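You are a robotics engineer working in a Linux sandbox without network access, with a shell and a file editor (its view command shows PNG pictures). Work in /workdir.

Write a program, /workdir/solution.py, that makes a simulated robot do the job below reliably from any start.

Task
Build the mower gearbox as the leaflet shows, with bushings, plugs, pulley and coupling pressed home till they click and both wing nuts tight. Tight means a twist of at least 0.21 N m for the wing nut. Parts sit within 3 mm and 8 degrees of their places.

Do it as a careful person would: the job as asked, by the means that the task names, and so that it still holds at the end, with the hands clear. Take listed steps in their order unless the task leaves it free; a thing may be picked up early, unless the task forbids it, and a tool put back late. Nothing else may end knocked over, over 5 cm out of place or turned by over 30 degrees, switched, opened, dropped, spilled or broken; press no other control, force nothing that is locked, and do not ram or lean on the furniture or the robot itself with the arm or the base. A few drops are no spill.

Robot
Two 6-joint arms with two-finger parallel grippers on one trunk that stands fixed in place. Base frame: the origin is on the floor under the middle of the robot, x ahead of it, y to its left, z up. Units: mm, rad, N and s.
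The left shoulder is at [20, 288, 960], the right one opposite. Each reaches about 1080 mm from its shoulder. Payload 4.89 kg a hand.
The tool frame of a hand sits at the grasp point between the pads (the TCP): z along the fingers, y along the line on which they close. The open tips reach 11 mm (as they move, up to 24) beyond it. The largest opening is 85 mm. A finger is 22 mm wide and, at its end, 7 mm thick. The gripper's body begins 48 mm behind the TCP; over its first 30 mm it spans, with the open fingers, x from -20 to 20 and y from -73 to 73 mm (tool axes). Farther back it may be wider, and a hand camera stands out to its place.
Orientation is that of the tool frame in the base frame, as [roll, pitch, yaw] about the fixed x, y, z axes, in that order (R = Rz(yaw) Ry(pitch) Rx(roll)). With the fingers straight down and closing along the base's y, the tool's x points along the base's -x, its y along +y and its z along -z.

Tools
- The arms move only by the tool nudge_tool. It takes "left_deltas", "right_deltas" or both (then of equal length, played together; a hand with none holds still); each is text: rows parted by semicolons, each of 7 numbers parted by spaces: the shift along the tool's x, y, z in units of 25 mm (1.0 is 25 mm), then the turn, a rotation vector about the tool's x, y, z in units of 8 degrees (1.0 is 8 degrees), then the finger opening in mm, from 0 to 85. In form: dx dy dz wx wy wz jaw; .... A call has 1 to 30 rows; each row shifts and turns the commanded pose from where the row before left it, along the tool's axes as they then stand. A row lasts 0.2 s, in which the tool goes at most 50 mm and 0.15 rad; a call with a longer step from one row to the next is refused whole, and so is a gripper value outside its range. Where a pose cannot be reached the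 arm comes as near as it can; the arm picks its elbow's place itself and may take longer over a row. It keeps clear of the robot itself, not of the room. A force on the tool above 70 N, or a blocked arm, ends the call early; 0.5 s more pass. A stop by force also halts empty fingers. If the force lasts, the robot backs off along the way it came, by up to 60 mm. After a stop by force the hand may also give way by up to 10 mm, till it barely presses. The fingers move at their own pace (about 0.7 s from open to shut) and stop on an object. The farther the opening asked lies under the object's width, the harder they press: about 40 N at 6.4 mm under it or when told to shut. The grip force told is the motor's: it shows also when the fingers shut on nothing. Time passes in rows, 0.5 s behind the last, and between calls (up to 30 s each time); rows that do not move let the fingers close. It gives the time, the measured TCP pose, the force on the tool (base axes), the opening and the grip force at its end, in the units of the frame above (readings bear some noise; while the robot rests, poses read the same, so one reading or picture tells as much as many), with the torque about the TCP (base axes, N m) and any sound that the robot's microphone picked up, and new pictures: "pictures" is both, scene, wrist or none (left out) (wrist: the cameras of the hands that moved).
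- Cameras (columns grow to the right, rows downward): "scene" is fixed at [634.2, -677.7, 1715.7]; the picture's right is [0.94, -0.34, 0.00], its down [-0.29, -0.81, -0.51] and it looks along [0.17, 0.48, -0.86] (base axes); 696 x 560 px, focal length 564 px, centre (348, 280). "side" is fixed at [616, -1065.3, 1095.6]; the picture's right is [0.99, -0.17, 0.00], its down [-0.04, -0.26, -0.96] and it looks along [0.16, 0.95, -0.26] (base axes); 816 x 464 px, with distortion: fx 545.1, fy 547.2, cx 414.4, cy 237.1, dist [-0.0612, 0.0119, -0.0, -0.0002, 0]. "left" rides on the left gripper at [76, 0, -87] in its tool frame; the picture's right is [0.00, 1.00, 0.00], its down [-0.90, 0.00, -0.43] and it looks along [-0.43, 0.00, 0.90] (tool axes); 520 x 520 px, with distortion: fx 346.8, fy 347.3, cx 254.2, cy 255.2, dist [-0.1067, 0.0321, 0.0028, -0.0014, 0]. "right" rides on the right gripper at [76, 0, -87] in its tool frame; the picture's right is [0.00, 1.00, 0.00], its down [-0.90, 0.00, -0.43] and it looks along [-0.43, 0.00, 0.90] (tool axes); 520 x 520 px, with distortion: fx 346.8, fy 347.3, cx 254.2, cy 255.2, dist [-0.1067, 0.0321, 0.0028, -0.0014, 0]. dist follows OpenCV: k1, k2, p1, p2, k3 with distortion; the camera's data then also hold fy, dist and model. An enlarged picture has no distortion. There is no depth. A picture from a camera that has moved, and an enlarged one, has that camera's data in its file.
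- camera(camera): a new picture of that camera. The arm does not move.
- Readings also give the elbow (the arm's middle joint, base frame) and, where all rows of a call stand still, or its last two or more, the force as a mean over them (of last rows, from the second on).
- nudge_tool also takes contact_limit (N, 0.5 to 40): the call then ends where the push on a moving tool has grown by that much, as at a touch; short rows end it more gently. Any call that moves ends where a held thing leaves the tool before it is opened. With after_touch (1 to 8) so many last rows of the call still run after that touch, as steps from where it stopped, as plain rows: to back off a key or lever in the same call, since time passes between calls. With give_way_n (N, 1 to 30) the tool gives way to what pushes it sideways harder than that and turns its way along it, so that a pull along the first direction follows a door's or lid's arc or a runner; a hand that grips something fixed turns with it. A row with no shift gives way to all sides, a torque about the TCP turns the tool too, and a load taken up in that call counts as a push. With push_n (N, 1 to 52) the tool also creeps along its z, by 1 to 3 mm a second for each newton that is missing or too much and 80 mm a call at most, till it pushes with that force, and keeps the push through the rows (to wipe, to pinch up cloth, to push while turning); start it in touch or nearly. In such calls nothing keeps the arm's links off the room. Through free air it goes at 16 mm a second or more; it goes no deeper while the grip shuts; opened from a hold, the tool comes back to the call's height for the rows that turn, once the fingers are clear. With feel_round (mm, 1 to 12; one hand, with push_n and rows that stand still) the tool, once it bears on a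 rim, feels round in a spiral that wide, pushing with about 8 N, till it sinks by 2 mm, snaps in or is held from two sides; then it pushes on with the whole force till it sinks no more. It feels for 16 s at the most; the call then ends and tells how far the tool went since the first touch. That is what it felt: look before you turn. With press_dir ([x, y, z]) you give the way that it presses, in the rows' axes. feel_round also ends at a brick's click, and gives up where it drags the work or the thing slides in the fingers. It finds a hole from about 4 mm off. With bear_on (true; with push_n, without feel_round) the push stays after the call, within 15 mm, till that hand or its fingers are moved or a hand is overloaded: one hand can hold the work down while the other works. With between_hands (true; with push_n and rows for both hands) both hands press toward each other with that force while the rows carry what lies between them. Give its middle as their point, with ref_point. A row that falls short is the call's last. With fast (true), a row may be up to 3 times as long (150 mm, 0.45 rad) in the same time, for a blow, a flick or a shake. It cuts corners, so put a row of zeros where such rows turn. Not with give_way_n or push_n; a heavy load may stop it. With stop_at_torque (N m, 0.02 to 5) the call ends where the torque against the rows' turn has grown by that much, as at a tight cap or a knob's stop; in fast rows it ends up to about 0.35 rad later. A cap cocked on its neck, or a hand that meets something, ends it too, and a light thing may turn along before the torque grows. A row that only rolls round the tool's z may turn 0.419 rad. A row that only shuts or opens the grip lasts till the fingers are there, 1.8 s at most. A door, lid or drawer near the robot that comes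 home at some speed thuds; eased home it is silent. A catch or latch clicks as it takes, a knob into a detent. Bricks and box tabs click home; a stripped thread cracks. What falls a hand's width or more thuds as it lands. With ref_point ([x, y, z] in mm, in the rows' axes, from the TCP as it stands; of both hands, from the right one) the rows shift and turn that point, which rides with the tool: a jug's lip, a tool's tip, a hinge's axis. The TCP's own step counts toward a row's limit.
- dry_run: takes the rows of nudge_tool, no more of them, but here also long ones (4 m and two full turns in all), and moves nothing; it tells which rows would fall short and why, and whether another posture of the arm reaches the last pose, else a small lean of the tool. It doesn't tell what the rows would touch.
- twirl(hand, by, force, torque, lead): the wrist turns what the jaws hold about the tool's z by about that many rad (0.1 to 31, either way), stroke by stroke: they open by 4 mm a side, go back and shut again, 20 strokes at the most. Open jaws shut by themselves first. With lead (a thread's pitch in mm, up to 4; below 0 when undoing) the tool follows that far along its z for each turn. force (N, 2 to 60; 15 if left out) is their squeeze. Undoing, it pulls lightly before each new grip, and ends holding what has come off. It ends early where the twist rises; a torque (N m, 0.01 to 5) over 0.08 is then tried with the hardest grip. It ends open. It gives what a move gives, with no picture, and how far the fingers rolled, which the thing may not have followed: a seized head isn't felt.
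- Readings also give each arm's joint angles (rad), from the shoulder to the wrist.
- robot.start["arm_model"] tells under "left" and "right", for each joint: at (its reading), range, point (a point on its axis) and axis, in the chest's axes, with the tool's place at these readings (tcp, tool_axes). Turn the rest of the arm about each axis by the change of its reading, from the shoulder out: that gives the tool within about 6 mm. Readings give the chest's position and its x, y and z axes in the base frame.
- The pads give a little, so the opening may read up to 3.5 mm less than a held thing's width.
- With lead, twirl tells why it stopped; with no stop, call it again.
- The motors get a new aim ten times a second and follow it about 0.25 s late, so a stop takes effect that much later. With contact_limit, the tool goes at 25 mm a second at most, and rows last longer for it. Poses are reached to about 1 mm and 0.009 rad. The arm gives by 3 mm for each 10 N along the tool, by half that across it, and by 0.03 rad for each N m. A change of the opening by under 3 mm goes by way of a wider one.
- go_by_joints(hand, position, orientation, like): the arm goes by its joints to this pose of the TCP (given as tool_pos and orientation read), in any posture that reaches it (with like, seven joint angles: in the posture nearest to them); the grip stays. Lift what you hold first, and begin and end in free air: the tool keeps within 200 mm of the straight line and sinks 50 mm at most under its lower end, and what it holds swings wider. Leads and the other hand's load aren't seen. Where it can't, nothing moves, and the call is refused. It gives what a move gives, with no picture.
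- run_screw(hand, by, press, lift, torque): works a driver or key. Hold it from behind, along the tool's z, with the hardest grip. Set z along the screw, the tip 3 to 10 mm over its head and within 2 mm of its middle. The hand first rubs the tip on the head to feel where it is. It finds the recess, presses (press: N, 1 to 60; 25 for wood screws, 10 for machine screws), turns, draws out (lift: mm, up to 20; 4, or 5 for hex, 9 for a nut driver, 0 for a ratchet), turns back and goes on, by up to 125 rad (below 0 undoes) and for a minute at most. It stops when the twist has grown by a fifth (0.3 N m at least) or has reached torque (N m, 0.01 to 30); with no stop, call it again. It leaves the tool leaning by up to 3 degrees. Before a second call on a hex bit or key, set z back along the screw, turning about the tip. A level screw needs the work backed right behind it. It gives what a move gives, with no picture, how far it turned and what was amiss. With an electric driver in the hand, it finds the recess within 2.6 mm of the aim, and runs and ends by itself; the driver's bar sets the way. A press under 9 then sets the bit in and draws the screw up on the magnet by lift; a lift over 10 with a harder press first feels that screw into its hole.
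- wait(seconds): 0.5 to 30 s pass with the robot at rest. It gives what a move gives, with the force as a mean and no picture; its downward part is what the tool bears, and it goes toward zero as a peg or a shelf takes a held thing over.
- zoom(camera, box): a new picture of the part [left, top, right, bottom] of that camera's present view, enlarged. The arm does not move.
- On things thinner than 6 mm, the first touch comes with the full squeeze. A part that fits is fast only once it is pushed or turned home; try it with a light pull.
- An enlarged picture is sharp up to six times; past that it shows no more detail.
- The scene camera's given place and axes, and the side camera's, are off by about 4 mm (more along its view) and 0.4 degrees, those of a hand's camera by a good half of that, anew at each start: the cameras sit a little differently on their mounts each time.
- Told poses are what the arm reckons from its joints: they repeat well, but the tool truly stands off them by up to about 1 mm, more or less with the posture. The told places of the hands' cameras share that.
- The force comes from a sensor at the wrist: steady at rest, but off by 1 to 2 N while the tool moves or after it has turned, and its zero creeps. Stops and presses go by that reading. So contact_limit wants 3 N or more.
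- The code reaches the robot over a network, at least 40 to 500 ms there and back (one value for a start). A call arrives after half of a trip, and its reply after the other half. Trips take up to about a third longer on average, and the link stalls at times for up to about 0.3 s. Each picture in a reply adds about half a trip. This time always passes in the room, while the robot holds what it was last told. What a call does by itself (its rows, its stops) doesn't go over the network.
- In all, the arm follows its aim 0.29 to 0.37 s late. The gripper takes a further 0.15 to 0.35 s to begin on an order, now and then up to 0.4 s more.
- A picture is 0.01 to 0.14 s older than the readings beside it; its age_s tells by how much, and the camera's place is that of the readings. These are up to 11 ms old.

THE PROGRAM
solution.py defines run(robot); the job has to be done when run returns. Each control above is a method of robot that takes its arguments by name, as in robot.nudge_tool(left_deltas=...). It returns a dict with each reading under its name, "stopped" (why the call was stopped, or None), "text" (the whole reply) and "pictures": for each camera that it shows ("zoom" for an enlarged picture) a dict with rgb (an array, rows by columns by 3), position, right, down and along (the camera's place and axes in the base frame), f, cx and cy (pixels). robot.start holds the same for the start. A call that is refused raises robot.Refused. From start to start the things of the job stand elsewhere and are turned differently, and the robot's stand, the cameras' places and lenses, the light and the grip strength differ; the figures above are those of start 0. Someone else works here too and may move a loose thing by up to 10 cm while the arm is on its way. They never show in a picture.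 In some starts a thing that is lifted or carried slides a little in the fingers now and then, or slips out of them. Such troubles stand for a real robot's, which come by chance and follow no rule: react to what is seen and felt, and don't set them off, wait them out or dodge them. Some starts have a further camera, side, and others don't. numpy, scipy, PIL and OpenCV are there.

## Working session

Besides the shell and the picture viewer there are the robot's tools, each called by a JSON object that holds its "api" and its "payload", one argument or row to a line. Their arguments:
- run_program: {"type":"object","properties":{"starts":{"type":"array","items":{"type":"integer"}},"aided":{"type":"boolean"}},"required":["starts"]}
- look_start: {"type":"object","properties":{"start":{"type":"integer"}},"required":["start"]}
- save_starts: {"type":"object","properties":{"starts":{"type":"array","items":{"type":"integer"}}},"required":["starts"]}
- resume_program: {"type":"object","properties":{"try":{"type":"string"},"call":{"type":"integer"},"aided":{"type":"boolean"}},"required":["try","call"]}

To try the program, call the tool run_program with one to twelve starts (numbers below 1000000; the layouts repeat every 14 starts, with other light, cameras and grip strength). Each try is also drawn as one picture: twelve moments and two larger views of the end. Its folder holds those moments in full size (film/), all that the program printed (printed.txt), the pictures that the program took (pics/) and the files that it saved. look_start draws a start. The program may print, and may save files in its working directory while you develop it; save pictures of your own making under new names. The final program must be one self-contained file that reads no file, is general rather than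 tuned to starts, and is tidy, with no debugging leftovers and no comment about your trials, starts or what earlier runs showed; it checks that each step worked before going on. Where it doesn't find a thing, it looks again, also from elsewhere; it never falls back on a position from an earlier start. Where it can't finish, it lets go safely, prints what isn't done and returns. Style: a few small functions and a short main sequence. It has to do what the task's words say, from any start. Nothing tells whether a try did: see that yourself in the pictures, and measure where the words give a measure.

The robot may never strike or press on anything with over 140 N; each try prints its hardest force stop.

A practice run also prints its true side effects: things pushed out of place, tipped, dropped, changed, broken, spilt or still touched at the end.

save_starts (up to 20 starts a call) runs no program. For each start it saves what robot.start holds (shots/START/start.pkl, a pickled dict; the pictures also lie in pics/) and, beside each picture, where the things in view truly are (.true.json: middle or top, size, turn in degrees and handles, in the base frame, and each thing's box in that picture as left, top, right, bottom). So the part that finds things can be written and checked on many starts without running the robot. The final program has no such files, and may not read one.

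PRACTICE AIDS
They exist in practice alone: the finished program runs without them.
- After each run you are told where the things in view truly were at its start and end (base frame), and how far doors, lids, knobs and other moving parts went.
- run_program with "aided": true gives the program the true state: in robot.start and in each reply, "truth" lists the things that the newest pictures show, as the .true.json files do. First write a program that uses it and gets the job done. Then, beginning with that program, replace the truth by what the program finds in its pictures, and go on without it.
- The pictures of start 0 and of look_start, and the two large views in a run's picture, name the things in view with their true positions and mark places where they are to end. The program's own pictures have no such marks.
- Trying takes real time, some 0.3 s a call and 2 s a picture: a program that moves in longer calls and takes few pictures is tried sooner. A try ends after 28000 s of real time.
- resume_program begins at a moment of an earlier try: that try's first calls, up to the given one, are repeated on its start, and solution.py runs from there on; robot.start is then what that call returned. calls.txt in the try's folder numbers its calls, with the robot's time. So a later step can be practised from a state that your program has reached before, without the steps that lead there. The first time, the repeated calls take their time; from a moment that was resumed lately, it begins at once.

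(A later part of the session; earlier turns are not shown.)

View /workdir/pics/m.png

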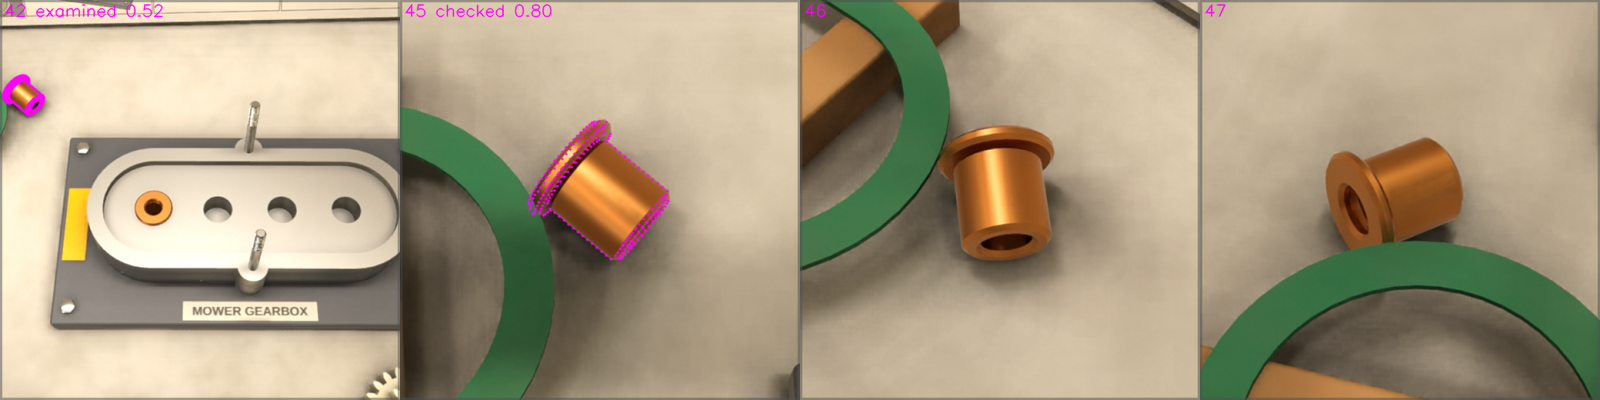

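```bash
cd /workdir/dev; wc -l src/*.py; cat src/00_head.py src/10_shapes.py
```

```text
   86 src/00_head.py
  277 src/10_shapes.py
  313 src/20_vision.py
  169 src/25_fallen.py
  229 src/30_arm.py
  206 src/40_bench.py
  189 src/50_plan.py
  447 src/60_work.py
   54 src/90_dev.py
 1970 total
"""Builds the mower gearbox as its leaflet shows.

Every thing on the bench has a solid model. The hand cameras find and measure the things by
matching the models' edges and colours. A planner picks a grip that reaches both the part and
its seat; parts that lie too far off or have toppled are set down nearer, or upright, first.
Lengths are in mm, angles in degrees, and poses are 4 x 4 matrices in the base frame.
"""
import contextlib
import functools
import itertools
import re
from collections import Counter, namedtuple

import cv2
import numpy as np
from numpy.linalg import inv, norm
from scipy.ndimage import maximum_filter1d, minimum_filter
from scipy.spatial import cKDTree
from scipy.spatial.transform import Rotation

cv2.setNumThreads(1)

TABLE = 740.0
UP = np.array([0.0, 0.0, 1.0])


class Trouble(Exception):
    """The job cannot be finished."""


class Mishap(Trouble):
    """Something went wrong that is worth another try."""


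class Lost(Mishap):
    """The part has left the fingers."""

    def __init__(self, part):
        super().__init__(f"the {part.kind} has left the fingers")
        self.part = part


# ---------------------------------------------------------------- poses

def shift(x=0.0, y=0.0, z=0.0):
    pose = np.eye(4)
    pose[:3, 3] = x, y, z
    return pose


def turn(x=0.0, y=0.0, z=0.0):
    """The pose turned by this rotation vector."""
    pose = np.eye(4)
    pose[:3, :3] = cv2.Rodrigues(np.radians([x, y, z]))[0]
    return pose


def turn_between(a, b):
    """The rotation vector that takes pose a's axes to pose b's."""
    return Rotation.from_matrix(b[:3, :3] @ a[:3, :3].T).as_rotvec(degrees=True)


def is_near(a, b, distance, angle):
    """Whether the two poses lie within this level distance and this angle of each other."""
    return norm((a - b)[:2, 3]) < distance and norm(turn_between(a, b)) < angle


def carried(pose, points):
    return points @ pose[:3, :3].T + pose[:3, 3]


def heading(vector):
    return np.degrees(np.arctan2(vector[1], vector[0]))


def tilt(pose):
    return np.degrees(np.arccos(np.clip(pose[2, 2], -1, 1)))


def wrapped(angle, period=360.0):
    return (angle + period / 2) % period - period / 2


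def unit(vectors):
    return vectors / np.maximum(norm(vectors, axis=-1, keepdims=True), 1e-9)


# ---------------------------------------------------------------- shapes

def ring(radius, stretch=0.0):
    """A circle, or two half circles whose middles lie at +-stretch along x."""
    a = np.radians(np.arange(3.75, 360, 7.5))
    return np.c_[radius * np.cos(a) + stretch * np.sign(np.cos(a)), radius * np.sin(a)]


def box(x, y):
    return np.array([[x, y], [-x, y], [-x, -y], [x, -y]], float)


def cog(teeth, flank, phase=0.0):
    """A wheel with a tooth at the phase; the flank lists (radius, half width) from the root out."""
    tooth = [(r, -w, 0) for r, w in flank] + [(r, w, 0) for r, w in flank[::-1]]
    return np.vstack([carried(turn(z=phase + 360 * k / teeth), np.array(tooth, float))[:, :2]
                      for k in range(teeth)])


def along(outline, spacing):
    """Evenly spaced points on a closed outline, and its direction at each."""
    closed = np.vstack([outline, outline[:1]])
    sides = np.diff(closed, axis=0)
    run = np.r_[0, np.cumsum(norm(sides, axis=1))]
    count = max(16, int(run[-1] / spacing))
    at = (np.arange(count) + 0.37) * run[-1] / count
    side = np.searchsorted(run, at) - 1
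    return closed[side] + unit(sides)[side] * (at - run[side])[:, None], unit(sides)[side]


class Solid:
    """A prism or frustum over a star-shaped outline; without paint it is a cavity."""

    def __init__(self, paint, outline, low, high, taper=1.0, at=np.eye(4)):
        self.paint, self.outline, self.low, self.high = paint, outline, low, high
        self.taper, self.at, self.back = taper, at, inv(at)
        rim = along(outline, np.abs(outline).max() / 200)[0]
        self.radii = np.interp(np.linspace(-np.pi, np.pi, 1441), np.arctan2(rim[:, 1], rim[:, 0]),
                               norm(rim, axis=1), period=2 * np.pi)
        self.extent = self.radii.max() * max(taper, 1) + 0.2
        self.foot = self.level(outline, low)
        self.rise = self.level(outline, high) - self.foot
        self.normals = np.cross(np.roll(self.foot, -1, 0) - self.foot, self.rise)

    def level(self, flat, z):
        """Points of the outline's plane as they lie at height z."""
        return carried(self.at, np.c_[flat * self.scale(z), np.full(len(flat), z)])

    def scale(self, z):
        return 1 + (self.taper - 1) * (z - self.low) / (self.high - self.low)

    def holds(self, points):
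        """The indices of the points that lie inside."""
        z = points @ self.back[2, :3] + self.back[2, 3]
        near = np.flatnonzero((z > self.low) & (z <= self.high))
        x, y, z = carried(self.back, points[near]).T
        r = np.hypot(x, y)
        keep = r < self.extent
        rim = self.radii[((np.arctan2(y[keep], x[keep]) + np.pi) * (720 / np.pi) + 0.5).astype(int)]
        return near[keep][r[keep] < rim * self.scale(z[keep]) + (-0.06 if self.paint else 0.06)]


def lathe(paint, *profile, at=np.eye(4)):
    """The solids of a turned piece with this rising profile of (radius, height)."""
    return [Solid(paint, ring(r0), z0, z1, r1 / r0, at)
            for (r0, z0), (r1, z1) in zip(profile, profile[1:]) if z1 > z0]


class Shape:
    """Solids laid together in order, with points on their edges and their skin."""

    def __init__(self, solids, spacing, symmetry=0, two_way=False):
        self.solids, self.spacing, self.symmetry, self.two_way = solids, spacing, symmetry, two_way
        self.edges, self.tangents = self.find_edges()
        self.skin, self.paints = self.find_skin()
        self.hull = np.vstack([self.edges, self.skin])
        self.bounds = np.stack([self.hull.min(0), self.hull.max(0)])
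        self.height = self.bounds[1, 2]
        self.radius = norm(self.hull[:, :2], axis=1).max()
        self.size = norm(self.hull - UP * self.height / 2, axis=1).max()

    def filled(self, points):
        flat = points.reshape(-1, 3)
        inside = np.zeros(len(flat), bool)
        for solid in self.solids:
            inside[solid.holds(flat)] = solid.paint is not None
        return inside.reshape(points.shape[:-1])

    def creased(self, points, tangents):
        """Which points lie on an edge of the whole shape, not buried and not on a flat."""
        across = unit(np.cross(tangents, [0.267, 0.535, 0.802]))
        a = np.radians(np.arange(0, 360, 15))[:, None, None]
        count = self.filled(points + 0.45 * (np.cos(a) * across + np.sin(a) * np.cross(tangents, across))).sum(0)
        return (count > 1) & (count < 23) & (np.abs(count - 11.5) > 1.5)

    def find_edges(self):
        points, tangents = [], []
        levels = {z for solid in self.solids for z in (solid.low, solid.high)}
        for solid in self.solids:
            flat, way = along(solid.outline, self.spacing)
            for z in sorted(z for z in levels if solid.low <= z <= solid.high):
                points.append(solid.level(flat, z))
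                tangents.append(way @ solid.at[:3, :2].T)
        points, tangents = np.vstack(points), np.vstack(tangents)
        keep = np.flatnonzero(self.creased(points, tangents))
        keep = np.delete(keep, cKDTree(points[keep]).query_pairs(0.3 * self.spacing, output_type="ndarray")[:, 1])
        return points[keep], tangents[keep]

    def find_skin(self):
        points, paints = [], []
        step = 2 * self.spacing
        for solid in (s for s in self.solids if s.paint):
            rings = max(1, int(solid.radii.min() / step))
            found = [solid.level(along(solid.outline * (k + 0.6) / rings, step)[0], z)
                     for k in range(rings) for z in (solid.low, solid.high)]
            rings = max(1, int((solid.high - solid.low) / step))
            found += [solid.level(along(solid.outline, step)[0], solid.low + (solid.high - solid.low) * (k + 0.5) / rings)
                      for k in range(rings)]
            points += found
            paints += [solid.paint] * sum(map(len, found))
        points = np.vstack(points)
        count = self.filled(points + 0.3 * np.vstack([np.eye(3), -np.eye(3)])[:, None]).sum(0)
        keep = (count > 0) & (count < 6)
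        return points[keep], np.array(paints)[keep]

    def stances(self):
        """The poses in which it can rest on a flat at height zero, the upright one first."""
        cells = np.stack(np.meshgrid(*np.linspace(*self.bounds, 25).T), -1)
        centre = cells[self.filled(cells)].mean(0)
        rolls = np.arange(0, 180, 3) if self.symmetry == 180 else [0]
        turns = np.array([[turn(y=tip) @ turn(z=roll) for roll in rolls] for tip in range(1, 101 if self.two_way else 181)])
        heights = (turns[..., 2, :3] @ (centre - self.edges).T).max(-1)
        rests = (heights <= minimum_filter(heights, (25, 9), mode=("nearest", "wrap")))
        rests[:15], rests[179:, 1:] = False, False
        return [np.eye(4)] + [shift(z=-carried(pose, self.hull)[:, 2].min()) @ pose for pose in turns[rests]]

    def contours(self, eye):
        """Points and directions of the lines where the sides turn away from the eye."""
        points, tangents = [np.zeros((0, 3))], [np.zeros((0, 3))]
        for solid in self.solids:
            count = int((solid.high - solid.low) / self.spacing)
            if count and solid.paint:
                facing = (solid.normals * (eye - solid.foot)).sum(1) > 0
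                turns = facing != np.roll(facing, 1)
                parts = (np.arange(count)[:, None, None] + 0.5) / count
                points.append((solid.foot[turns] + parts * solid.rise[turns]).reshape(-1, 3))
                tangents.append(np.tile(unit(solid.rise[turns]), (count, 1)))
        return np.vstack(points), np.vstack(tangents)

    def hides(self, points, eye):
        """Which points the shape covers as seen from the eye."""
        ways = unit(eye - points)
        crossings = (self.bounds[:, None] - points) / (ways + 1e-9)
        enter, leave = np.maximum(crossings.min(0).max(1), 0), crossings.max(0).min(1)
        hidden = np.zeros(len(points), bool)
        for steps in (np.array([0.6, 1.1, 1.8, 3.0]), np.arange(4.5, 120, 2.0)):
            depth = enter + steps[:, None]
            step, ray = np.nonzero((depth < leave) & ~hidden)
            hidden[ray[self.filled(points[ray] + depth[step, ray, None] * ways[ray])]] = True
        return hidden


PITCH, STUD = 40.5, 40.2
SMALL_FLANK = ((11.9, 1.5), (14.4, 1.75), (15.8, 1.4), (17.4, 0.65))
BIG_FLANK = ((21.9, 1.6), (24.4, 1.8), (25.8, 1.45), (27.35, 0.8))
WING = np.array([(6.5, 2), (14, 7.5), (16, 14), (13, 19), (8.5, 18), (5.5, 9.5)]) - (10.5, 11)
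HOLES = [shift(PITCH * (k - 1.5)) for k in range(4)]
STUDS = [shift(0, STUD * side) for side in (-1, 1)]
RACK_HOLES = [shift(x) for x in (-91, -15.5, 46, 90)]


def rod(length):
    return lathe("steel", (3.5, 0), (5, 1.5), (5, length - 1.5), (3.5, length))


def bore(radius, low, high, at=np.eye(4)):
    return [Solid(None, ring(radius), low, high, at=at)]


def at_each(places, make):
    return [solid for place in places for solid in make(place)]


def make_shapes():
    small, big, long = cog(12, SMALL_FLANK), cog(20, BIG_FLANK, 9), 1.5 * PITCH
    corners = [shift(x, y) for x, y in box(115, 58)]
    slope = shift(z=2) @ turn(y=-59.5)
    panels = [slope @ shift(50.5 + 87 * row, 101.3 * (column - 1.5)) for row in range(3) for column in range(4)]
    return {
        "bushing": Shape(lathe("copper", (8.2, 0), (8.9, 0.7), (8.9, 18), (11.2, 18), (12, 18.8), (12, 20.2), (11.2, 21))
                         + lathe(None, (5.15, -1), (5.15, 20), (6.1, 21.01)), 1.2),
        "plug": Shape(lathe("red", (5.4, 0), (5.4, 6), (8, 6), (8, 13.1), (6.5, 14.6)), 1.0),
        "spacer": Shape(lathe("blue", (8.4, 0), (8.95, 0.6), (8.95, 10.4), (8.4, 11))
                        + lathe(None, (5.3, -1), (5.3, 10.4), (5.9, 11.01)), 1.0, two_way=True),
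        "pulley": Shape(lathe("black", (25, 0), (25, 2.5), (17, 7), (17, 11), (25, 15.5), (25, 18),
                              (11, 18), (11, 25.5), (9.5, 27)) + bore(5.1, -1, 20), 2.0),
        "coupling": Shape(lathe("yellow", (13, 0), (13, 22)) + bore(5.1, -1, 20)
                          + [Solid("yellow", cog(6, ((6.4, 3.2), (9.0, 1.5), (10.0, 0.5))), 22, 31)], 1.3, 60),
        "nut": Shape(lathe("brass", (7, 0), (7, 9)) + bore(3.3, -1, 10)
                     + [Solid("brass", WING, -2.2, 2.2, at=turn(z=z) @ shift(10.5, 0, 11) @ turn(x=90))
                        for z in (0, 180)], 1.0, 180),
        "pin": Shape(rod(66), 1.5, two_way=True),
        "gear": Shape([Solid("cream", big, 0, 10), Solid("cream", small, 10, 21)] + bore(5.3, -1, 22), 1.7, 90),
        "pinion": Shape(rod(83) + [Solid("grey", small, 21, 31)], 1.7, 30),
        "output": Shape(rod(83) + lathe("steel", (9, 21), (9, 42)) + [Solid("black", big, 42, 52)], 1.7, 18),
        "gasket": Shape([Solid("green", ring(41.2, long), 0, 1.5), Solid(None, ring(31.5, long), -1, 2)]
                        + at_each(STUDS, lambda at: lathe("green", (9, 0), (9, 1.5), at=at) + bore(3.5, -1, 2, at)),
                        2.5, 180, two_way=True),
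        "cover": Shape([Solid("grey", ring(41.2, long), 0, 3), Solid("grey", ring(35.1, long), 3, 34),
                        Solid("grey", ring(11, PITCH / 2), 34, 48)]
                       + at_each(STUDS, lambda at: lathe("grey", (9, 0), (9, 34), at=at) + bore(3.3, -1, 35, at))
                       + [Solid(None, ring(31.5, long), -1, 31)]
                       + at_each(HOLES, lambda at: bore(5.4, -1, 49, at)), 3.0, 180),
        "base": Shape([Solid("slate", box(125, 68), 0, 8), Solid("grey", ring(41.2, long), 8, 40),
                       Solid(None, ring(31.5, long), 34, 41), Solid("yellow", box(7.5, 26), 8, 8.4, at=shift(-114)),
                       Solid("paper", box(42.3, 6), 8, 8.4, at=shift(0, -58.5))]
                      + at_each(STUDS, lambda at: lathe("grey", (9, 8), (9, 40), (3, 40), (3, 91), at=at))
                      + at_each(HOLES, lambda at: bore(9.1, 16, 35, at))
                      + at_each(corners, lambda at: lathe("steel", (5, 8), (5, 11), at=at)), 3.0, 360),
        "rack": Shape([Solid("wood", box(110.5, 32), 0, 18)]
                      + at_each(RACK_HOLES, lambda at: bore(5.3, 6, 19, at)), 3.0, 360),
        "stand": Shape([Solid("wood", box(55, 8.5), 0, 10)]
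                       + [Solid("wood", box(7, 53.5), 0, 14, at=shift(x)) for x in (-61.5, 61.5)], 3.0, 180),
        "leaflet": Shape([Solid("paper", box(150, 210), -2, 0, at=slope @ shift(150))]
                         + at_each(panels, lambda at: [Solid("paper", box(43.1, 50.2), 0, 1, at=at)])
                         + [Solid("slate", box(24.3, 44.8), 1, 2, at=slope @ shift(44.3, -153.3))], 6.0, 360),
    }


SHAPES = make_shapes()


class Thing:
    """Something on the bench: its kind, its pose and how well it matched the picture."""

    sure = False  # whether it has been measured from several sides

    def __init__(self, kind, pose, score=1.0):
        self.kind, self.pose, self.score = kind, pose, score
        self.shape = SHAPES[kind]

    @property
    def middle(self):
        return carried(self.pose, UP * self.shape.height / 2)

    @property
    def period(self):
        """The turn about the vertical after which it looks the same."""
        return self.shape.symmetry if abs(self.pose[2, 2]) > 0.995 else 360

    @property
    def span(self):
        """How far it reaches from the vertical through its middle."""
        return norm((self.points() - self.middle)[:, :2], axis=1).max()

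    def points(self):
        return carried(self.pose, self.shape.hull)

    def moved(self, move=(0, 0, 0), spin=(0, 0, 0), score=None):
        """The thing moved, and turned about its middle."""
        pose = shift(*(self.middle + move)) @ turn(*spin) @ shift(*-self.middle) @ self.pose
        return Thing(self.kind, pose, self.score if score is None else score)

    def hides(self, points, eye):
        back = inv(self.pose)
        return self.shape.hides(carried(back, points), carried(back, eye))

    def neighbours(self, things, gap=60.0):
        return [other for other in things if other is not self
                and norm((other.middle - self.middle)[:2]) < self.shape.size + other.shape.size + gap]

    def behind(self, other, eye):
        """Whether the other thing covers most of this one."""
        return bool(self.neighbours([other], 150)) and other.hides(self.points()[spread(len(self.shape.hull), 20)], eye).mean() > 0.6
```

```bash
cd /workdir/dev; cat src/20_vision.py src/25_fallen.py
```

```text
# ---------------------------------------------------------------- pictures

def slopes(image):
    return np.array([cv2.Sobel(image, -1, dx, 1 - dx, scale=0.125) for dx in (1, 0)])


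def doubled(normals):
    """Directions at twice their angle, so that opposite ones are the same."""
    x, y = normals.T
    return np.c_[x * x - y * y, 2 * x * y]


class View:
    """A pinhole picture with its camera's pose, its edges and its colours."""

    def __init__(self, picture, pose, white=None):
        self.rgb, self.f = picture["rgb"], picture["f"]
        self.lens = np.array([[self.f, 0, picture["cx"]], [0, self.f, picture["cy"]], [0, 0, 1]])
        self.place(pose)
        self.soft = cv2.GaussianBlur(np.sqrt(self.rgb.astype(np.float32) / 255), (0, 0), 0.8)
        self.free = np.zeros(self.rgb.shape[:2], np.float32)
        self.free[3:-3, 3:-3] = 1
        self.white = self.table_colour() if white is None else white
        self.maps = {}

    def place(self, pose):
        self.pose, self.eye, self.matrix = pose, pose[:3, 3], self.lens @ inv(pose)[:3]

    def table_colour(self):
        pixels = self.rgb[::4, ::4].reshape(-1, 3).astype(np.float32)
        light = pixels.min(1)
        return np.median(pixels[light >= np.percentile(light, 50)], axis=0)

    def project(self, points, moves=None):
        """The points' pixels; with moves, a row of pixels for each point."""
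        seen = np.moveaxis(points @ self.matrix[:, :3].T + self.matrix[:, 3], -1, 0)
        if moves is not None:
            seen = np.float32(seen)[:, :, None] + np.float32(self.matrix[:, :3] @ moves.T)[:, None]
        depth = np.maximum(seen[2], 1)
        return np.stack([seen[0] / depth, seen[1] / depth], -1)

    def grain(self, point):
        """The mm that a pixel spans at this point."""
        return (point - self.eye) @ self.pose[:3, 2] / self.f

    def normals(self, points, tangents):
        way = unit(self.project(points + 0.05 * tangents) - self.project(points))
        return np.c_[way[:, 1], -way[:, 0]]

    def blot(self, points):
        """Marks the picture as of no use where these points' hull shows."""
        cv2.fillConvexPoly(self.free, cv2.convexHull(np.clip(self.project(points), -9e3, 9e3).astype(np.int32)), 0)

    def read(self, image, pixels):
        pixels = np.asarray(pixels, np.float32)
        flat = pixels.reshape(len(pixels), -1, 2)
        return cv2.remap(image, flat, None, cv2.INTER_LINEAR).reshape(pixels.shape[:-1] + image.shape[2:])

    def edge_map(self, blur):
        """The edges' directions as doubled angles, so that clutter and flats both average to nothing."""
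        if blur not in self.maps:
            gx, gy = slopes(cv2.GaussianBlur(self.soft, (0, 0), blur / 2))
            xx, xy, yy = (cv2.GaussianBlur((a * b).sum(2), (0, 0), blur / 2) for a, b in ((gx, gx), (gx, gy), (gy, gy)))
            total = xx + yy
            total = 0.75 * total + 0.25 * cv2.dilate(total, np.ones((2 * blur + 3,) * 2)) + (FAINT / np.sqrt(blur)) ** 2
            self.maps[blur] = np.dstack([xx - yy, 2 * xy]) * (self.free / total)[..., None]
        return self.maps[blur]

    def paint_map(self, paint):
        """From 0 to 1, how much each pixel looks like this paint."""
        if "hsv" not in self.maps:
            self.maps["hsv"] = cv2.cvtColor(self.soft ** 2 * np.float32(255 / self.white), cv2.COLOR_RGB2HSV)
        if paint not in self.maps:
            hue, strength, light = cv2.split(self.maps["hsv"])
            hues, strengths, lights = PAINTS[paint]
            match = np.interp(strength, strengths, (0, 1, 1, 0)) * np.interp(light, lights, (0, 1, 1, 0))
            if hues:
                match *= np.interp((hue - hues[0]) % 360 + hues[0], hues, (0, 1, 1, 0))
            self.maps[paint] = match.astype(np.float32) * self.free
        return self.maps[paint]

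    def paint_share(self, points, paints, moves=np.zeros((1, 3))):
        """For each move, the share of the points that show their paint."""
        pixels = self.project(points, moves)
        return sum(self.read(self.paint_map(p), pixels[paints == p]).sum(0) for p in set(paints)) / len(points)

    def outline(self, thing, others=(), most=2000):
        """The points and directions, in its own frame, of the thing's edges that face the camera."""
        shape, eye = thing.shape, carried(inv(thing.pose), self.eye)
        points, tangents = (np.vstack(pair) for pair in zip((shape.edges, shape.tangents), shape.contours(eye)))
        keep = np.flatnonzero(np.abs((tangents * unit(eye - points)).sum(1)) < 0.95)
        keep = keep[spread(len(keep), most)]
        points, tangents = points[keep], tangents[keep]
        keep = ~shape.hides(points, eye)
        for other in others:
            keep[keep] = ~other.hides(carried(thing.pose, points[keep]), self.eye)
        return points[keep], tangents[keep]

    def edges_of(self, thing, others, most):
        """The outline's points in the base frame, and their normals in the picture."""
        points, tangents = self.outline(thing, others, most)
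        points = carried(thing.pose, points)
        return points, self.normals(points, tangents @ thing.pose[:3, :3].T)

    def patches(self, thing, others=(), most=200):
        """A few visible points of the thing's skin, and their paints."""
        some = np.flatnonzero(thing.shape.paints != "paper")
        some = some[spread(len(some), most)]
        points, paints = carried(thing.pose, thing.shape.skin[some]), thing.shape.paints[some]
        keep = np.ones(len(points), bool)
        for other in (thing, *others):
            keep[keep] = ~other.hides(points[keep], self.eye)
        return points[keep], paints[keep]

    def painted(self, thing, others=()):
        """The share of what shows of the thing that has its paint."""
        points, paints = self.patches(thing, others)
        if not len(points):
            return 0.0
        return self.paint_share(points, paints)[0] / max(self.read(self.free, self.project(points)).mean(), 0.1)


FAINT = 0.012
ANY = (-1, 0, 9, 10)
PAINTS = {  # where hue, strength and lightness (against the table) begin, are full, and end
    "red": ((-30, -15, 10, 18), (0.25, 0.5, 9, 10), ANY),
    "copper": ((5, 15, 35, 48), (0.15, 0.4, 9, 10), ANY),
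    "wood": ((10, 20, 36, 45), (0.15, 0.3, 9, 10), ANY),
    "brass": ((28, 38, 60, 75), (0.1, 0.3, 9, 10), ANY),
    "yellow": ((30, 40, 58, 70), (0.3, 0.55, 9, 10), ANY),
    "green": ((90, 120, 170, 190), (0.1, 0.3, 9, 10), ANY),
    "blue": ((185, 200, 230, 250), (0.2, 0.45, 9, 10), ANY),
    "black": (None, ANY, (-1, 0, 0.45, 0.7)),
    "slate": (None, (-1, 0, 0.35, 0.5), (-1, 0, 0.65, 0.85)),
    "grey": (None, (-1, 0, 0.2, 0.35), (0.15, 0.3, 9, 10)),
    "steel": (None, (-1, 0, 0.5, 0.8), (0.05, 0.2, 9, 10)),
    "cream": (None, (-1, 0, 0.25, 0.4), (0.25, 0.5, 9, 10)),
}


def spread(count, most):
    """The indices of at most so many out of count, drawn evenly."""
    return np.unique((np.arange(most) * 0.618034 % 1 * count).astype(int)) if count > most else np.arange(count)


def rarity(normals):
    """Weights for edge points such that a few that run their own way count as much as many that run alike."""
    bins = np.round(np.arctan2(normals[:, 1], normals[:, 0]) * 4 / np.pi).astype(int) % 4
    weights = 1 / (np.bincount(bins)[bins] + 0.08 * len(bins))
    return weights / weights.sum()


def scan(view, thing, moves, step, others=()):
    """Scores the thing at each of these moves, which lie a step apart. A few points weed out most of them."""
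    points, normals = view.edges_of(thing, others, 220)
    patches, paints = view.patches(thing, others, 60)
    if len(points) < 12 or not len(patches):
        return np.zeros(len(moves))
    ways, shares = np.float32(doubled(normals)), np.cumsum(rarity(normals))
    edges = view.edge_map(int(np.clip(np.round(0.8 * step / view.grain(thing.middle)), 1, 6)))

    def rate(moves, few):
        some, spots = np.searchsorted(shares, (np.arange(2 * few) + 0.5) / (2 * few)), spread(len(patches), few)
        pixels = view.project(points[some], moves)
        shown = np.maximum(view.read(view.free, pixels[::3]).mean(0), 0.7)
        edge = (view.read(edges, pixels) @ ways[some, :, None]).mean(0)[:, 0]
        return blend(edge / shown, view.paint_share(patches[spots], paints[spots], moves) / shown)

    score = np.zeros(len(moves))
    likely = np.argsort(-rate(moves, 10))[:len(moves) // 30 + 200] if len(moves) > 500 else slice(None)
    score[likely] = rate(moves[likely], 80)
    return score


def blend(edge, paint):
    return edge * (0.35 + 0.65 * np.minimum(paint / 0.8, 1))


def grid(reach, step, axes=np.eye(3)[:2]):
    """Moves along two axes, as rows and columns."""
    a, b = (np.arange(-n, n + 1) * step for n in np.ceil(np.broadcast_to(reach, 2) / step))
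    return a[:, None, None] * axes[0] + b[:, None] * axes[1]


def peaks(score, apart, least):
    """The grid places of the score's local maxima, best first."""
    tops = np.argwhere((score >= cv2.dilate(score, np.ones((2 * apart + 1,) * 2))) & (score > least))
    return sorted(map(tuple, tops), key=lambda top: -score[top])


def edge_pulls(view, pose, outline, reach):
    """For the outline's points: where they are, how far off (mm) the nearest edge lies in the picture,
    along which way, and how much that edge counts."""
    points = carried(pose, outline[0])
    pixels = view.project(points)
    normals = view.normals(points, outline[1] @ pose[:3, :3].T)
    grain = view.grain(points)
    span = max(reach / np.median(grain), 1.5)
    offsets = np.linspace(-1, 1, 25) * (span + 1)
    line = pixels[:, None] + offsets[:, None] * normals[:, None]
    ways = np.stack([normals, normals[:, ::-1] * (1, -1)])[:, :, None]
    across, beside = (((view.read(view.soft, line + 0.7 * way) - view.read(view.soft, line - 0.7 * way)) ** 2).sum(2)
                      for way in ways)
    slope = np.sqrt(across)
    before, top, after = slope[:, :-2], slope[:, 1:-1], slope[:, 2:]
    at = offsets[1:-1] + (before - after) / np.minimum(before - 2 * top + after, -1e-9) / 2 * (offsets[1] - offsets[0])
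    clear = (np.maximum(across - 2 * beside, 0) / (across + beside + (1.4 * FAINT) ** 2))[:, 1:-1]
    weight = (top >= before) & (top > after) & (view.read(view.free, line)[:, 1:-1] > 0.99)
    weight = weight * clear * np.exp(-2 * np.minimum(np.abs(at) / span, 3) ** 2)
    best = (np.arange(len(points)), (weight * top ** 0.3).argmax(1))
    pull = normals @ view.matrix[:2, :3] - (normals * pixels).sum(1)[:, None] * view.matrix[2, :3]
    return points, np.where(weight[best] > 0, at[best], 0) * grain, pull / view.f, weight[best]


def twist_rows(points, pulls, about):
    """How the pulled distances change with a move (mm) and a spin (degrees) about a point."""
    return np.c_[pulls, np.radians(np.cross(points - about, pulls))]


STANDING = np.diag([5, 5, 0.15, 0.02, 0.02, 10])


def fit(views, thing, slack=STANDING, reach=2.0, others=()):
    """Lays the thing's edges on the pictures'. The columns of slack are the moves and spins about its middle
    that it may well be off by. Returns the thing so placed, with its score in the two views that show it best."""
    outlines = {view: view.outline(thing, others, 1200) for view in views}
    outlines = {view: outline for view, outline in outlines.items() if len(outline[0]) >= 12}
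    if not outlines:
        return Thing(thing.kind, thing.pose, 0.0)
    about, pose, amounts = thing.middle, thing.pose, np.zeros(slack.shape[1])
    grain = views[0].grain(about)
    for span in np.geomspace(reach, min(reach, 0.3 + 1.2 * abs(grain)), 7):
        edges = [edge_pulls(view, pose, outline, span) for view, outline in outlines.items()]
        points, off, pulls, weight = map(np.concatenate, zip(*edges))
        weight = weight / (0.35 + grain) ** 2
        rows = twist_rows(points, pulls, about) @ slack
        amounts += np.linalg.solve(rows.T * weight @ rows + np.eye(len(amounts)), rows.T * weight @ off - amounts)
        pose = thing.moved(*np.split(slack @ amounts, 2)).pose
    found, scores = Thing(thing.kind, pose), [0.0] * (len(views) - len(outlines))
    rows = twist_rows(points, pulls, found.middle)
    found.firmness = rows.T * weight @ rows
    for (view, outline), (points, _, _, weight) in zip(outlines.items(), edges):
        shares = rarity(view.normals(points, outline[1] @ pose[:3, :3].T))
        shown = max(view.read(view.free, view.project(points)) @ shares, 0.25 if thing.shape.size > 50 else 0.5)
        scores.append(blend(weight @ shares / shown, view.painted(found, others)).item())
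    found.score = np.mean(sorted(scores)[-2:])
    return found


LOOSE = np.diag([5, 5, 5, 0.5, 0.5, 2])


def rolls(thing):
    """The thing, and if it has teeth, each way in which they may stand."""
    count = {"gear": 30, "pinion": 6, "output": 6, "coupling": 6}.get(thing.kind, 1)
    return [thing.moved(spin=thing.pose[:3, 2] * thing.shape.symmetry * (k - count // 2) / count) for k in range(count)]


def candidates(view, thing, reach, step, swing, others=(), least=0.0):
    """The best matches for the thing shifted within reach and turned within swing, best first."""
    count = max(1, round(np.radians(swing) * thing.span / step))
    turns = [thing.moved(spin=UP * yaw) for yaw in (np.arange(count) - (count - 1) / 2) * 2 * swing / count]
    moves = grid(reach, step)
    scores = np.stack([scan(view, t, moves.reshape(-1, 3), step, others).reshape(moves.shape[:2]) for t in turns])
    best, which = scores.max(0), scores.argmax(0)
    return [turns[which[top]].moved(moves[top], score=best[top]) for top in peaks(best, 3, least)]


def locate(view, thing, reach, swing=0, slack=STANDING, others=()):
    """Finds the thing again within so many mm and degrees of where it is thought to be."""
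    step = max(view.grain(thing.middle), reach / 15, thing.span / 45, 0.5)
    best = candidates(view, thing, reach, step, swing, others, -1)[0]
    return fit([view], best, slack, 1 + step, others)


def detect(view, thing, reach, step, most, known=()):
    """Things of this kind and stance, turned any way, within reach of this one's place.
    What would lie behind or within a known thing is passed over."""
    guesses = candidates(view, thing, reach, step, thing.period / 2, least=0.1)
    in_sight = (guess for guess in guesses[:6 * most] if not any(guess.behind(other, view.eye) for other in known))
    swing = thing.period / 2 if thing.period <= 90 else np.degrees(1.5 * step / thing.span)
    return [locate(view, guess, 1.5 * step, swing, others=guess.neighbours(known)) for guess in itertools.islice(in_sight, most)]


def adjust_mount(shots, things):
    """From views of things at rest, each with the index of its thing, works out how the camera truly sits.
    Returns that correction, and the things as they stand in this arm's reckoning."""
    mount = np.eye(4)
    play = np.diag(np.square([0.2, 0.2, 0.2, 0.1, 0.1, 0.1]))
    prior = np.diag(1 / np.square([2.5, 2.5, 2.5, 0.25, 0.25, 0.25] + [9, 9, 0.6, 0.04, 0.04, 9] * len(things)))
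    told, total = [view.pose for view, _ in shots], np.zeros(len(prior))
    for reach in (9, 2, 1):
        left, right = prior.copy(), -prior @ total
        for (view, k), pose in zip(shots, told):
            view.place(pose @ mount)
            thing = things[k]
            seen = locate(view, thing, reach, 0, LOOSE) if reach > 2 else fit([view], thing, LOOSE, reach)
            if seen.score < 0.25:
                continue
            axes, rows = view.pose[:3, :3], np.zeros((6, len(prior)))
            rows[:3, :3] = rows[3:, 3:6] = -axes
            rows[:3, 3:6] = np.radians(np.cross(thing.middle - view.eye, axes.T)).T
            rows[:, 6 + 6 * k:12 + 6 * k] = np.eye(6)
            weighted = rows.T @ seen.firmness @ inv(np.eye(6) + play @ seen.firmness)
            left += weighted @ rows
            right += weighted @ np.r_[seen.middle - thing.middle, turn_between(thing.pose, seen.pose)]
        change = np.linalg.solve(left, right)
        total += change
        mount = shift(*total[:3]) @ turn(*total[3:6])
        things = [t.moved(c[:3], c[3:]) for t, c in zip(things, change[6:].reshape(-1, 6))]
    return mount, things



# ---------------------------------------------------------------- things that lie any way

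SECTORS = 8


def sector(normals):
    return np.arctan2(normals[:, 1], normals[:, 0]) * SECTORS / np.pi


def sharp_edges(view, paints):
    """The pixels and normals of the edges by these paints that are too sharp for shadows."""
    steep = slopes(view.soft)
    steep = np.take_along_axis(steep, norm(steep, axis=0).argmax(2)[None, ..., None], 3)[..., 0]
    fine = norm(norm(slopes(view.soft - cv2.GaussianBlur(view.soft, (0, 0), 2.5)), axis=0), axis=2)
    least = 0.004 + 2 * np.median(fine)
    thin = cv2.Canny(*np.int16(1e4 * steep), 1e4 * least, 1.6e4 * least, L2gradient=True)
    painted = cv2.dilate(np.max([view.paint_map(paint) for paint in paints], axis=0), np.ones((9, 9)))
    rows, columns = np.nonzero((thin > 0) & (fine > least) & (painted > 0.4) & (cv2.erode(view.free, np.ones((7, 7))) > 0))
    return np.c_[columns, rows], unit(steep[:, rows, columns].T)


class Strays:
    """The edges in a view that no known thing accounts for and that a part of this kind could."""

    def __init__(self, view, kind, known, place):
        self.view, self.grain = view, view.grain(place)
        grain, marks = self.grain, [np.full((1, 4), 1e4)]
        for thing in known:
            if view.read(view.free, view.project(thing.points()[::7])).any():
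                marks += self.marks(thing, thing.neighbours(known, 0))
        pixels, normals = sharp_edges(view, set(SHAPES[kind].paints))
        stray = cKDTree(np.vstack(marks)).query(np.c_[grain * pixels, 3 * doubled(normals)])[0] > 3.2
        blank = np.ones((SECTORS, *view.free.shape), np.uint8)
        for k in range(SECTORS):
            columns, rows = pixels[stray & (np.abs(wrapped(sector(normals) - k, SECTORS)) < 0.9)].T
            blank[k, rows, columns] = 0
        self.gaps = np.minimum([grain * cv2.distanceTransform(sheet, cv2.DIST_L2, 3) for sheet in blank], 200).astype(np.float32)
        self.maps = {}

    def marks(self, thing, others):
        """The places and directions of the edges that a known thing accounts for. Print on it is blotted out."""
        view = self.view
        thing = fit([view], thing, LOOSE, 5, others)
        for sheet in (solid for solid in thing.shape.solids if solid.paint == "paper"):
            view.blot(carried(thing.pose, sheet.foot))
        outlines = [view.edges_of(rolled, others, 4000) for rolled in rolls(thing)]
        return [np.c_[self.grain * view.project(points), 3 * doubled(normals)] for points, normals in outlines]

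    def crowding(self, points, shape):
        """From 0 to 1, whether there are enough stray edges round each point for the shape to lie there."""
        width = int(1.5 * shape.size / self.grain)
        length = cv2.boxFilter(np.float32(self.gaps.min(0) == 0), -1, (width, width), normalize=False) * self.grain
        close = self.gaps.min(0) < 3 + 0.45 * shape.radius
        return self.view.read(np.float32(np.tanh(length / shape.size / 5) * close), self.view.project(points))

    def rater(self, thing, step, others):
        """A function that tells for some moves, from so many points, how well the thing's edges meet stray ones."""
        if step not in self.maps:
            near = np.exp(-(self.gaps / (0.6 * step + 0.4)) ** 2)
            self.maps[step] = np.vstack(near - 0.5 * near.mean(0)).astype(np.float32) / 0.875
        points, normals = self.view.edges_of(thing, others, 220)
        if len(points) < 12:
            return lambda moves, count: np.zeros(len(moves))
        shares, height = np.cumsum(rarity(normals)), len(self.view.free)
        sheets = np.round(sector(normals)) % SECTORS * height

        def rate(moves, count):
            some = np.searchsorted(shares, (np.arange(count) + 0.5) / count)
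            pixels = self.view.project(points[some], moves)
            pixels[..., 1] = np.clip(pixels[..., 1], 0, height - 1) + sheets[some, None]
            return self.view.read(self.maps[step], pixels).mean(0)

        return rate


def attitudes(shape, apart=13):
    """Turns, about so many degrees apart, that show the shape in every way that it can lie."""
    top = 90 if shape.two_way else 180
    turns = np.arange(0, 180, 1.2 * apart) if shape.symmetry == 180 else [0]
    return [turn(z=yaw) @ turn(y=tip) @ turn(z=roll - yaw) for tip in np.linspace(0, top, round(top / apart) + 1)
            for yaw in np.linspace(0, 360, max(1, round(360 * np.sin(np.radians(tip)) / apart)), endpoint=False) for roll in turns]


def best_move(strays, thing, moves, step, others=()):
    """The thing at that move at which it meets the stray edges of all views best."""
    raters = [stray.rater(thing, step, others) for stray in strays]
    for count, keep in ((8, 400), (30, 40), (120, 1)):
        if len(moves) > keep:
            scores = np.mean([rate(moves, count) for rate in raters], axis=0)
            moves = moves[np.argsort(-scores)[:keep]]
    return thing.moved(moves[0], score=scores.max())


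def best_of(things):
    return max(things, key=lambda thing: thing.score)


CUBE = np.array(list(itertools.product((0, -1, 1, -2, 2), repeat=3)))


def climb(strays, thing, step, others=()):
    """Moves and turns the thing step by step as long as it meets the stray edges better."""
    shape = thing.shape
    spins = np.diag(np.degrees(1.5 * step / np.array([shape.size, shape.size, shape.radius])))[:3 if shape.symmetry else 2]
    thing = best_of(best_move(strays, rolled, step * CUBE, step, others) for rolled in rolls(thing))
    for _ in range(8):
        turned = best_of(best_move(strays, thing.moved(spin=thing.pose[:3, :3] @ spin), step * CUBE, step, others)
                         for spin in (*spins, *-spins))
        if turned.score <= thing.score:
            break
        thing = turned
    return thing


def unlike(things, most):
    """The best few things that differ from each other in place or attitude."""
    def alike(a, b):
        x, _, z = (a.pose[:3, :3] * b.pose[:3, :3]).sum(0)
        return norm(a.middle - b.middle) < a.shape.size / 2 and z > 0.96 and (a.shape.symmetry != 180 or abs(x) > 0.96)

    chosen = []
    for thing in sorted(things, key=lambda thing: -thing.score):
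        if len(chosen) < most and not any(alike(thing, other) for other in chosen):
            chosen.append(thing)
    return chosen


def any_way(strays, kind, place, reach):
    """A few guesses at a part that lies round the place, tilted and turned any way and maybe on other things."""
    shape = SHAPES[kind]
    step = max(shape.size / 12, 1.6)
    moves = grid(reach, step).reshape(-1, 3) + np.arange(0, 100, step)[:, None, None] * UP
    votes = np.mean([stray.crowding(place + moves.swapaxes(0, 1), shape).T for stray in strays], axis=0).ravel()
    moves = moves.reshape(-1, 3)[np.argsort(-votes)[:min((votes > 0.4).sum(), 20000)]]
    if len(moves) < 2:
        return []
    centred = shift(z=-shape.height / 2)
    guesses = [best_move(strays, Thing(kind, shift(*place) @ attitude @ centred), moves, step) for attitude in attitudes(shape)]
    for most, finer in ((8, 1.5), (4, 2.5), (3, 4)):
        guesses = [climb(strays, guess, max(step / finer, 0.8)) for guess in unlike(guesses, most)]
    return guesses


def best_match(strays, guesses, known):
    """The guess that, fitted to all the views, explains the most without lying within the table or a known thing."""
    views, weighed = [stray.view for stray in strays], []
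    for guess in guesses:
        others = guess.neighbours(known, 0)
        thing = fit(views, guess, np.diag([1.5, 1.5, 1.5, 3, 3, 3]), 2.0, others)
        points = thing.points() + 2.5 * UP
        buried = np.any([points[:, 2] < TABLE] + [o.shape.filled(carried(inv(o.pose), points)) for o in others], axis=0)
        thing.parts = thing.score, best_move(strays, thing, 0.5 * CUBE, 1.0, others).score, buried.mean()  # dev
        thing.score = (thing.score + best_move(strays, thing, 0.5 * CUBE, 1.0, others).score) / 2 - buried.mean()
        weighed.append(((thing.score - 0.25) * sum(len(view.outline(thing, others)[0]) for view in views), thing))
    DEV["weighed"] = weighed  # dev
    return max(weighed, key=lambda pair: pair[0])[1]


def polish(strays, thing, known):
    """Fits the thing anew from poses all round its own, as shiny parts show many edges side by side."""
    jolts = np.diag([2.5, 2.5, 2.5] + [np.degrees(4 / thing.shape.size)] * 3)
    for _ in range(2):
        jolted = [thing.moved(jolt[:3], jolt[3:]) for jolt in (*jolts, *-jolts)]
        thing = best_match(strays, jolted + rolls(thing), known)
    thing = thing.moved(UP * max(0, TABLE - thing.points()[:, 2].min()))
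    thing.sure = True
    return thing
```

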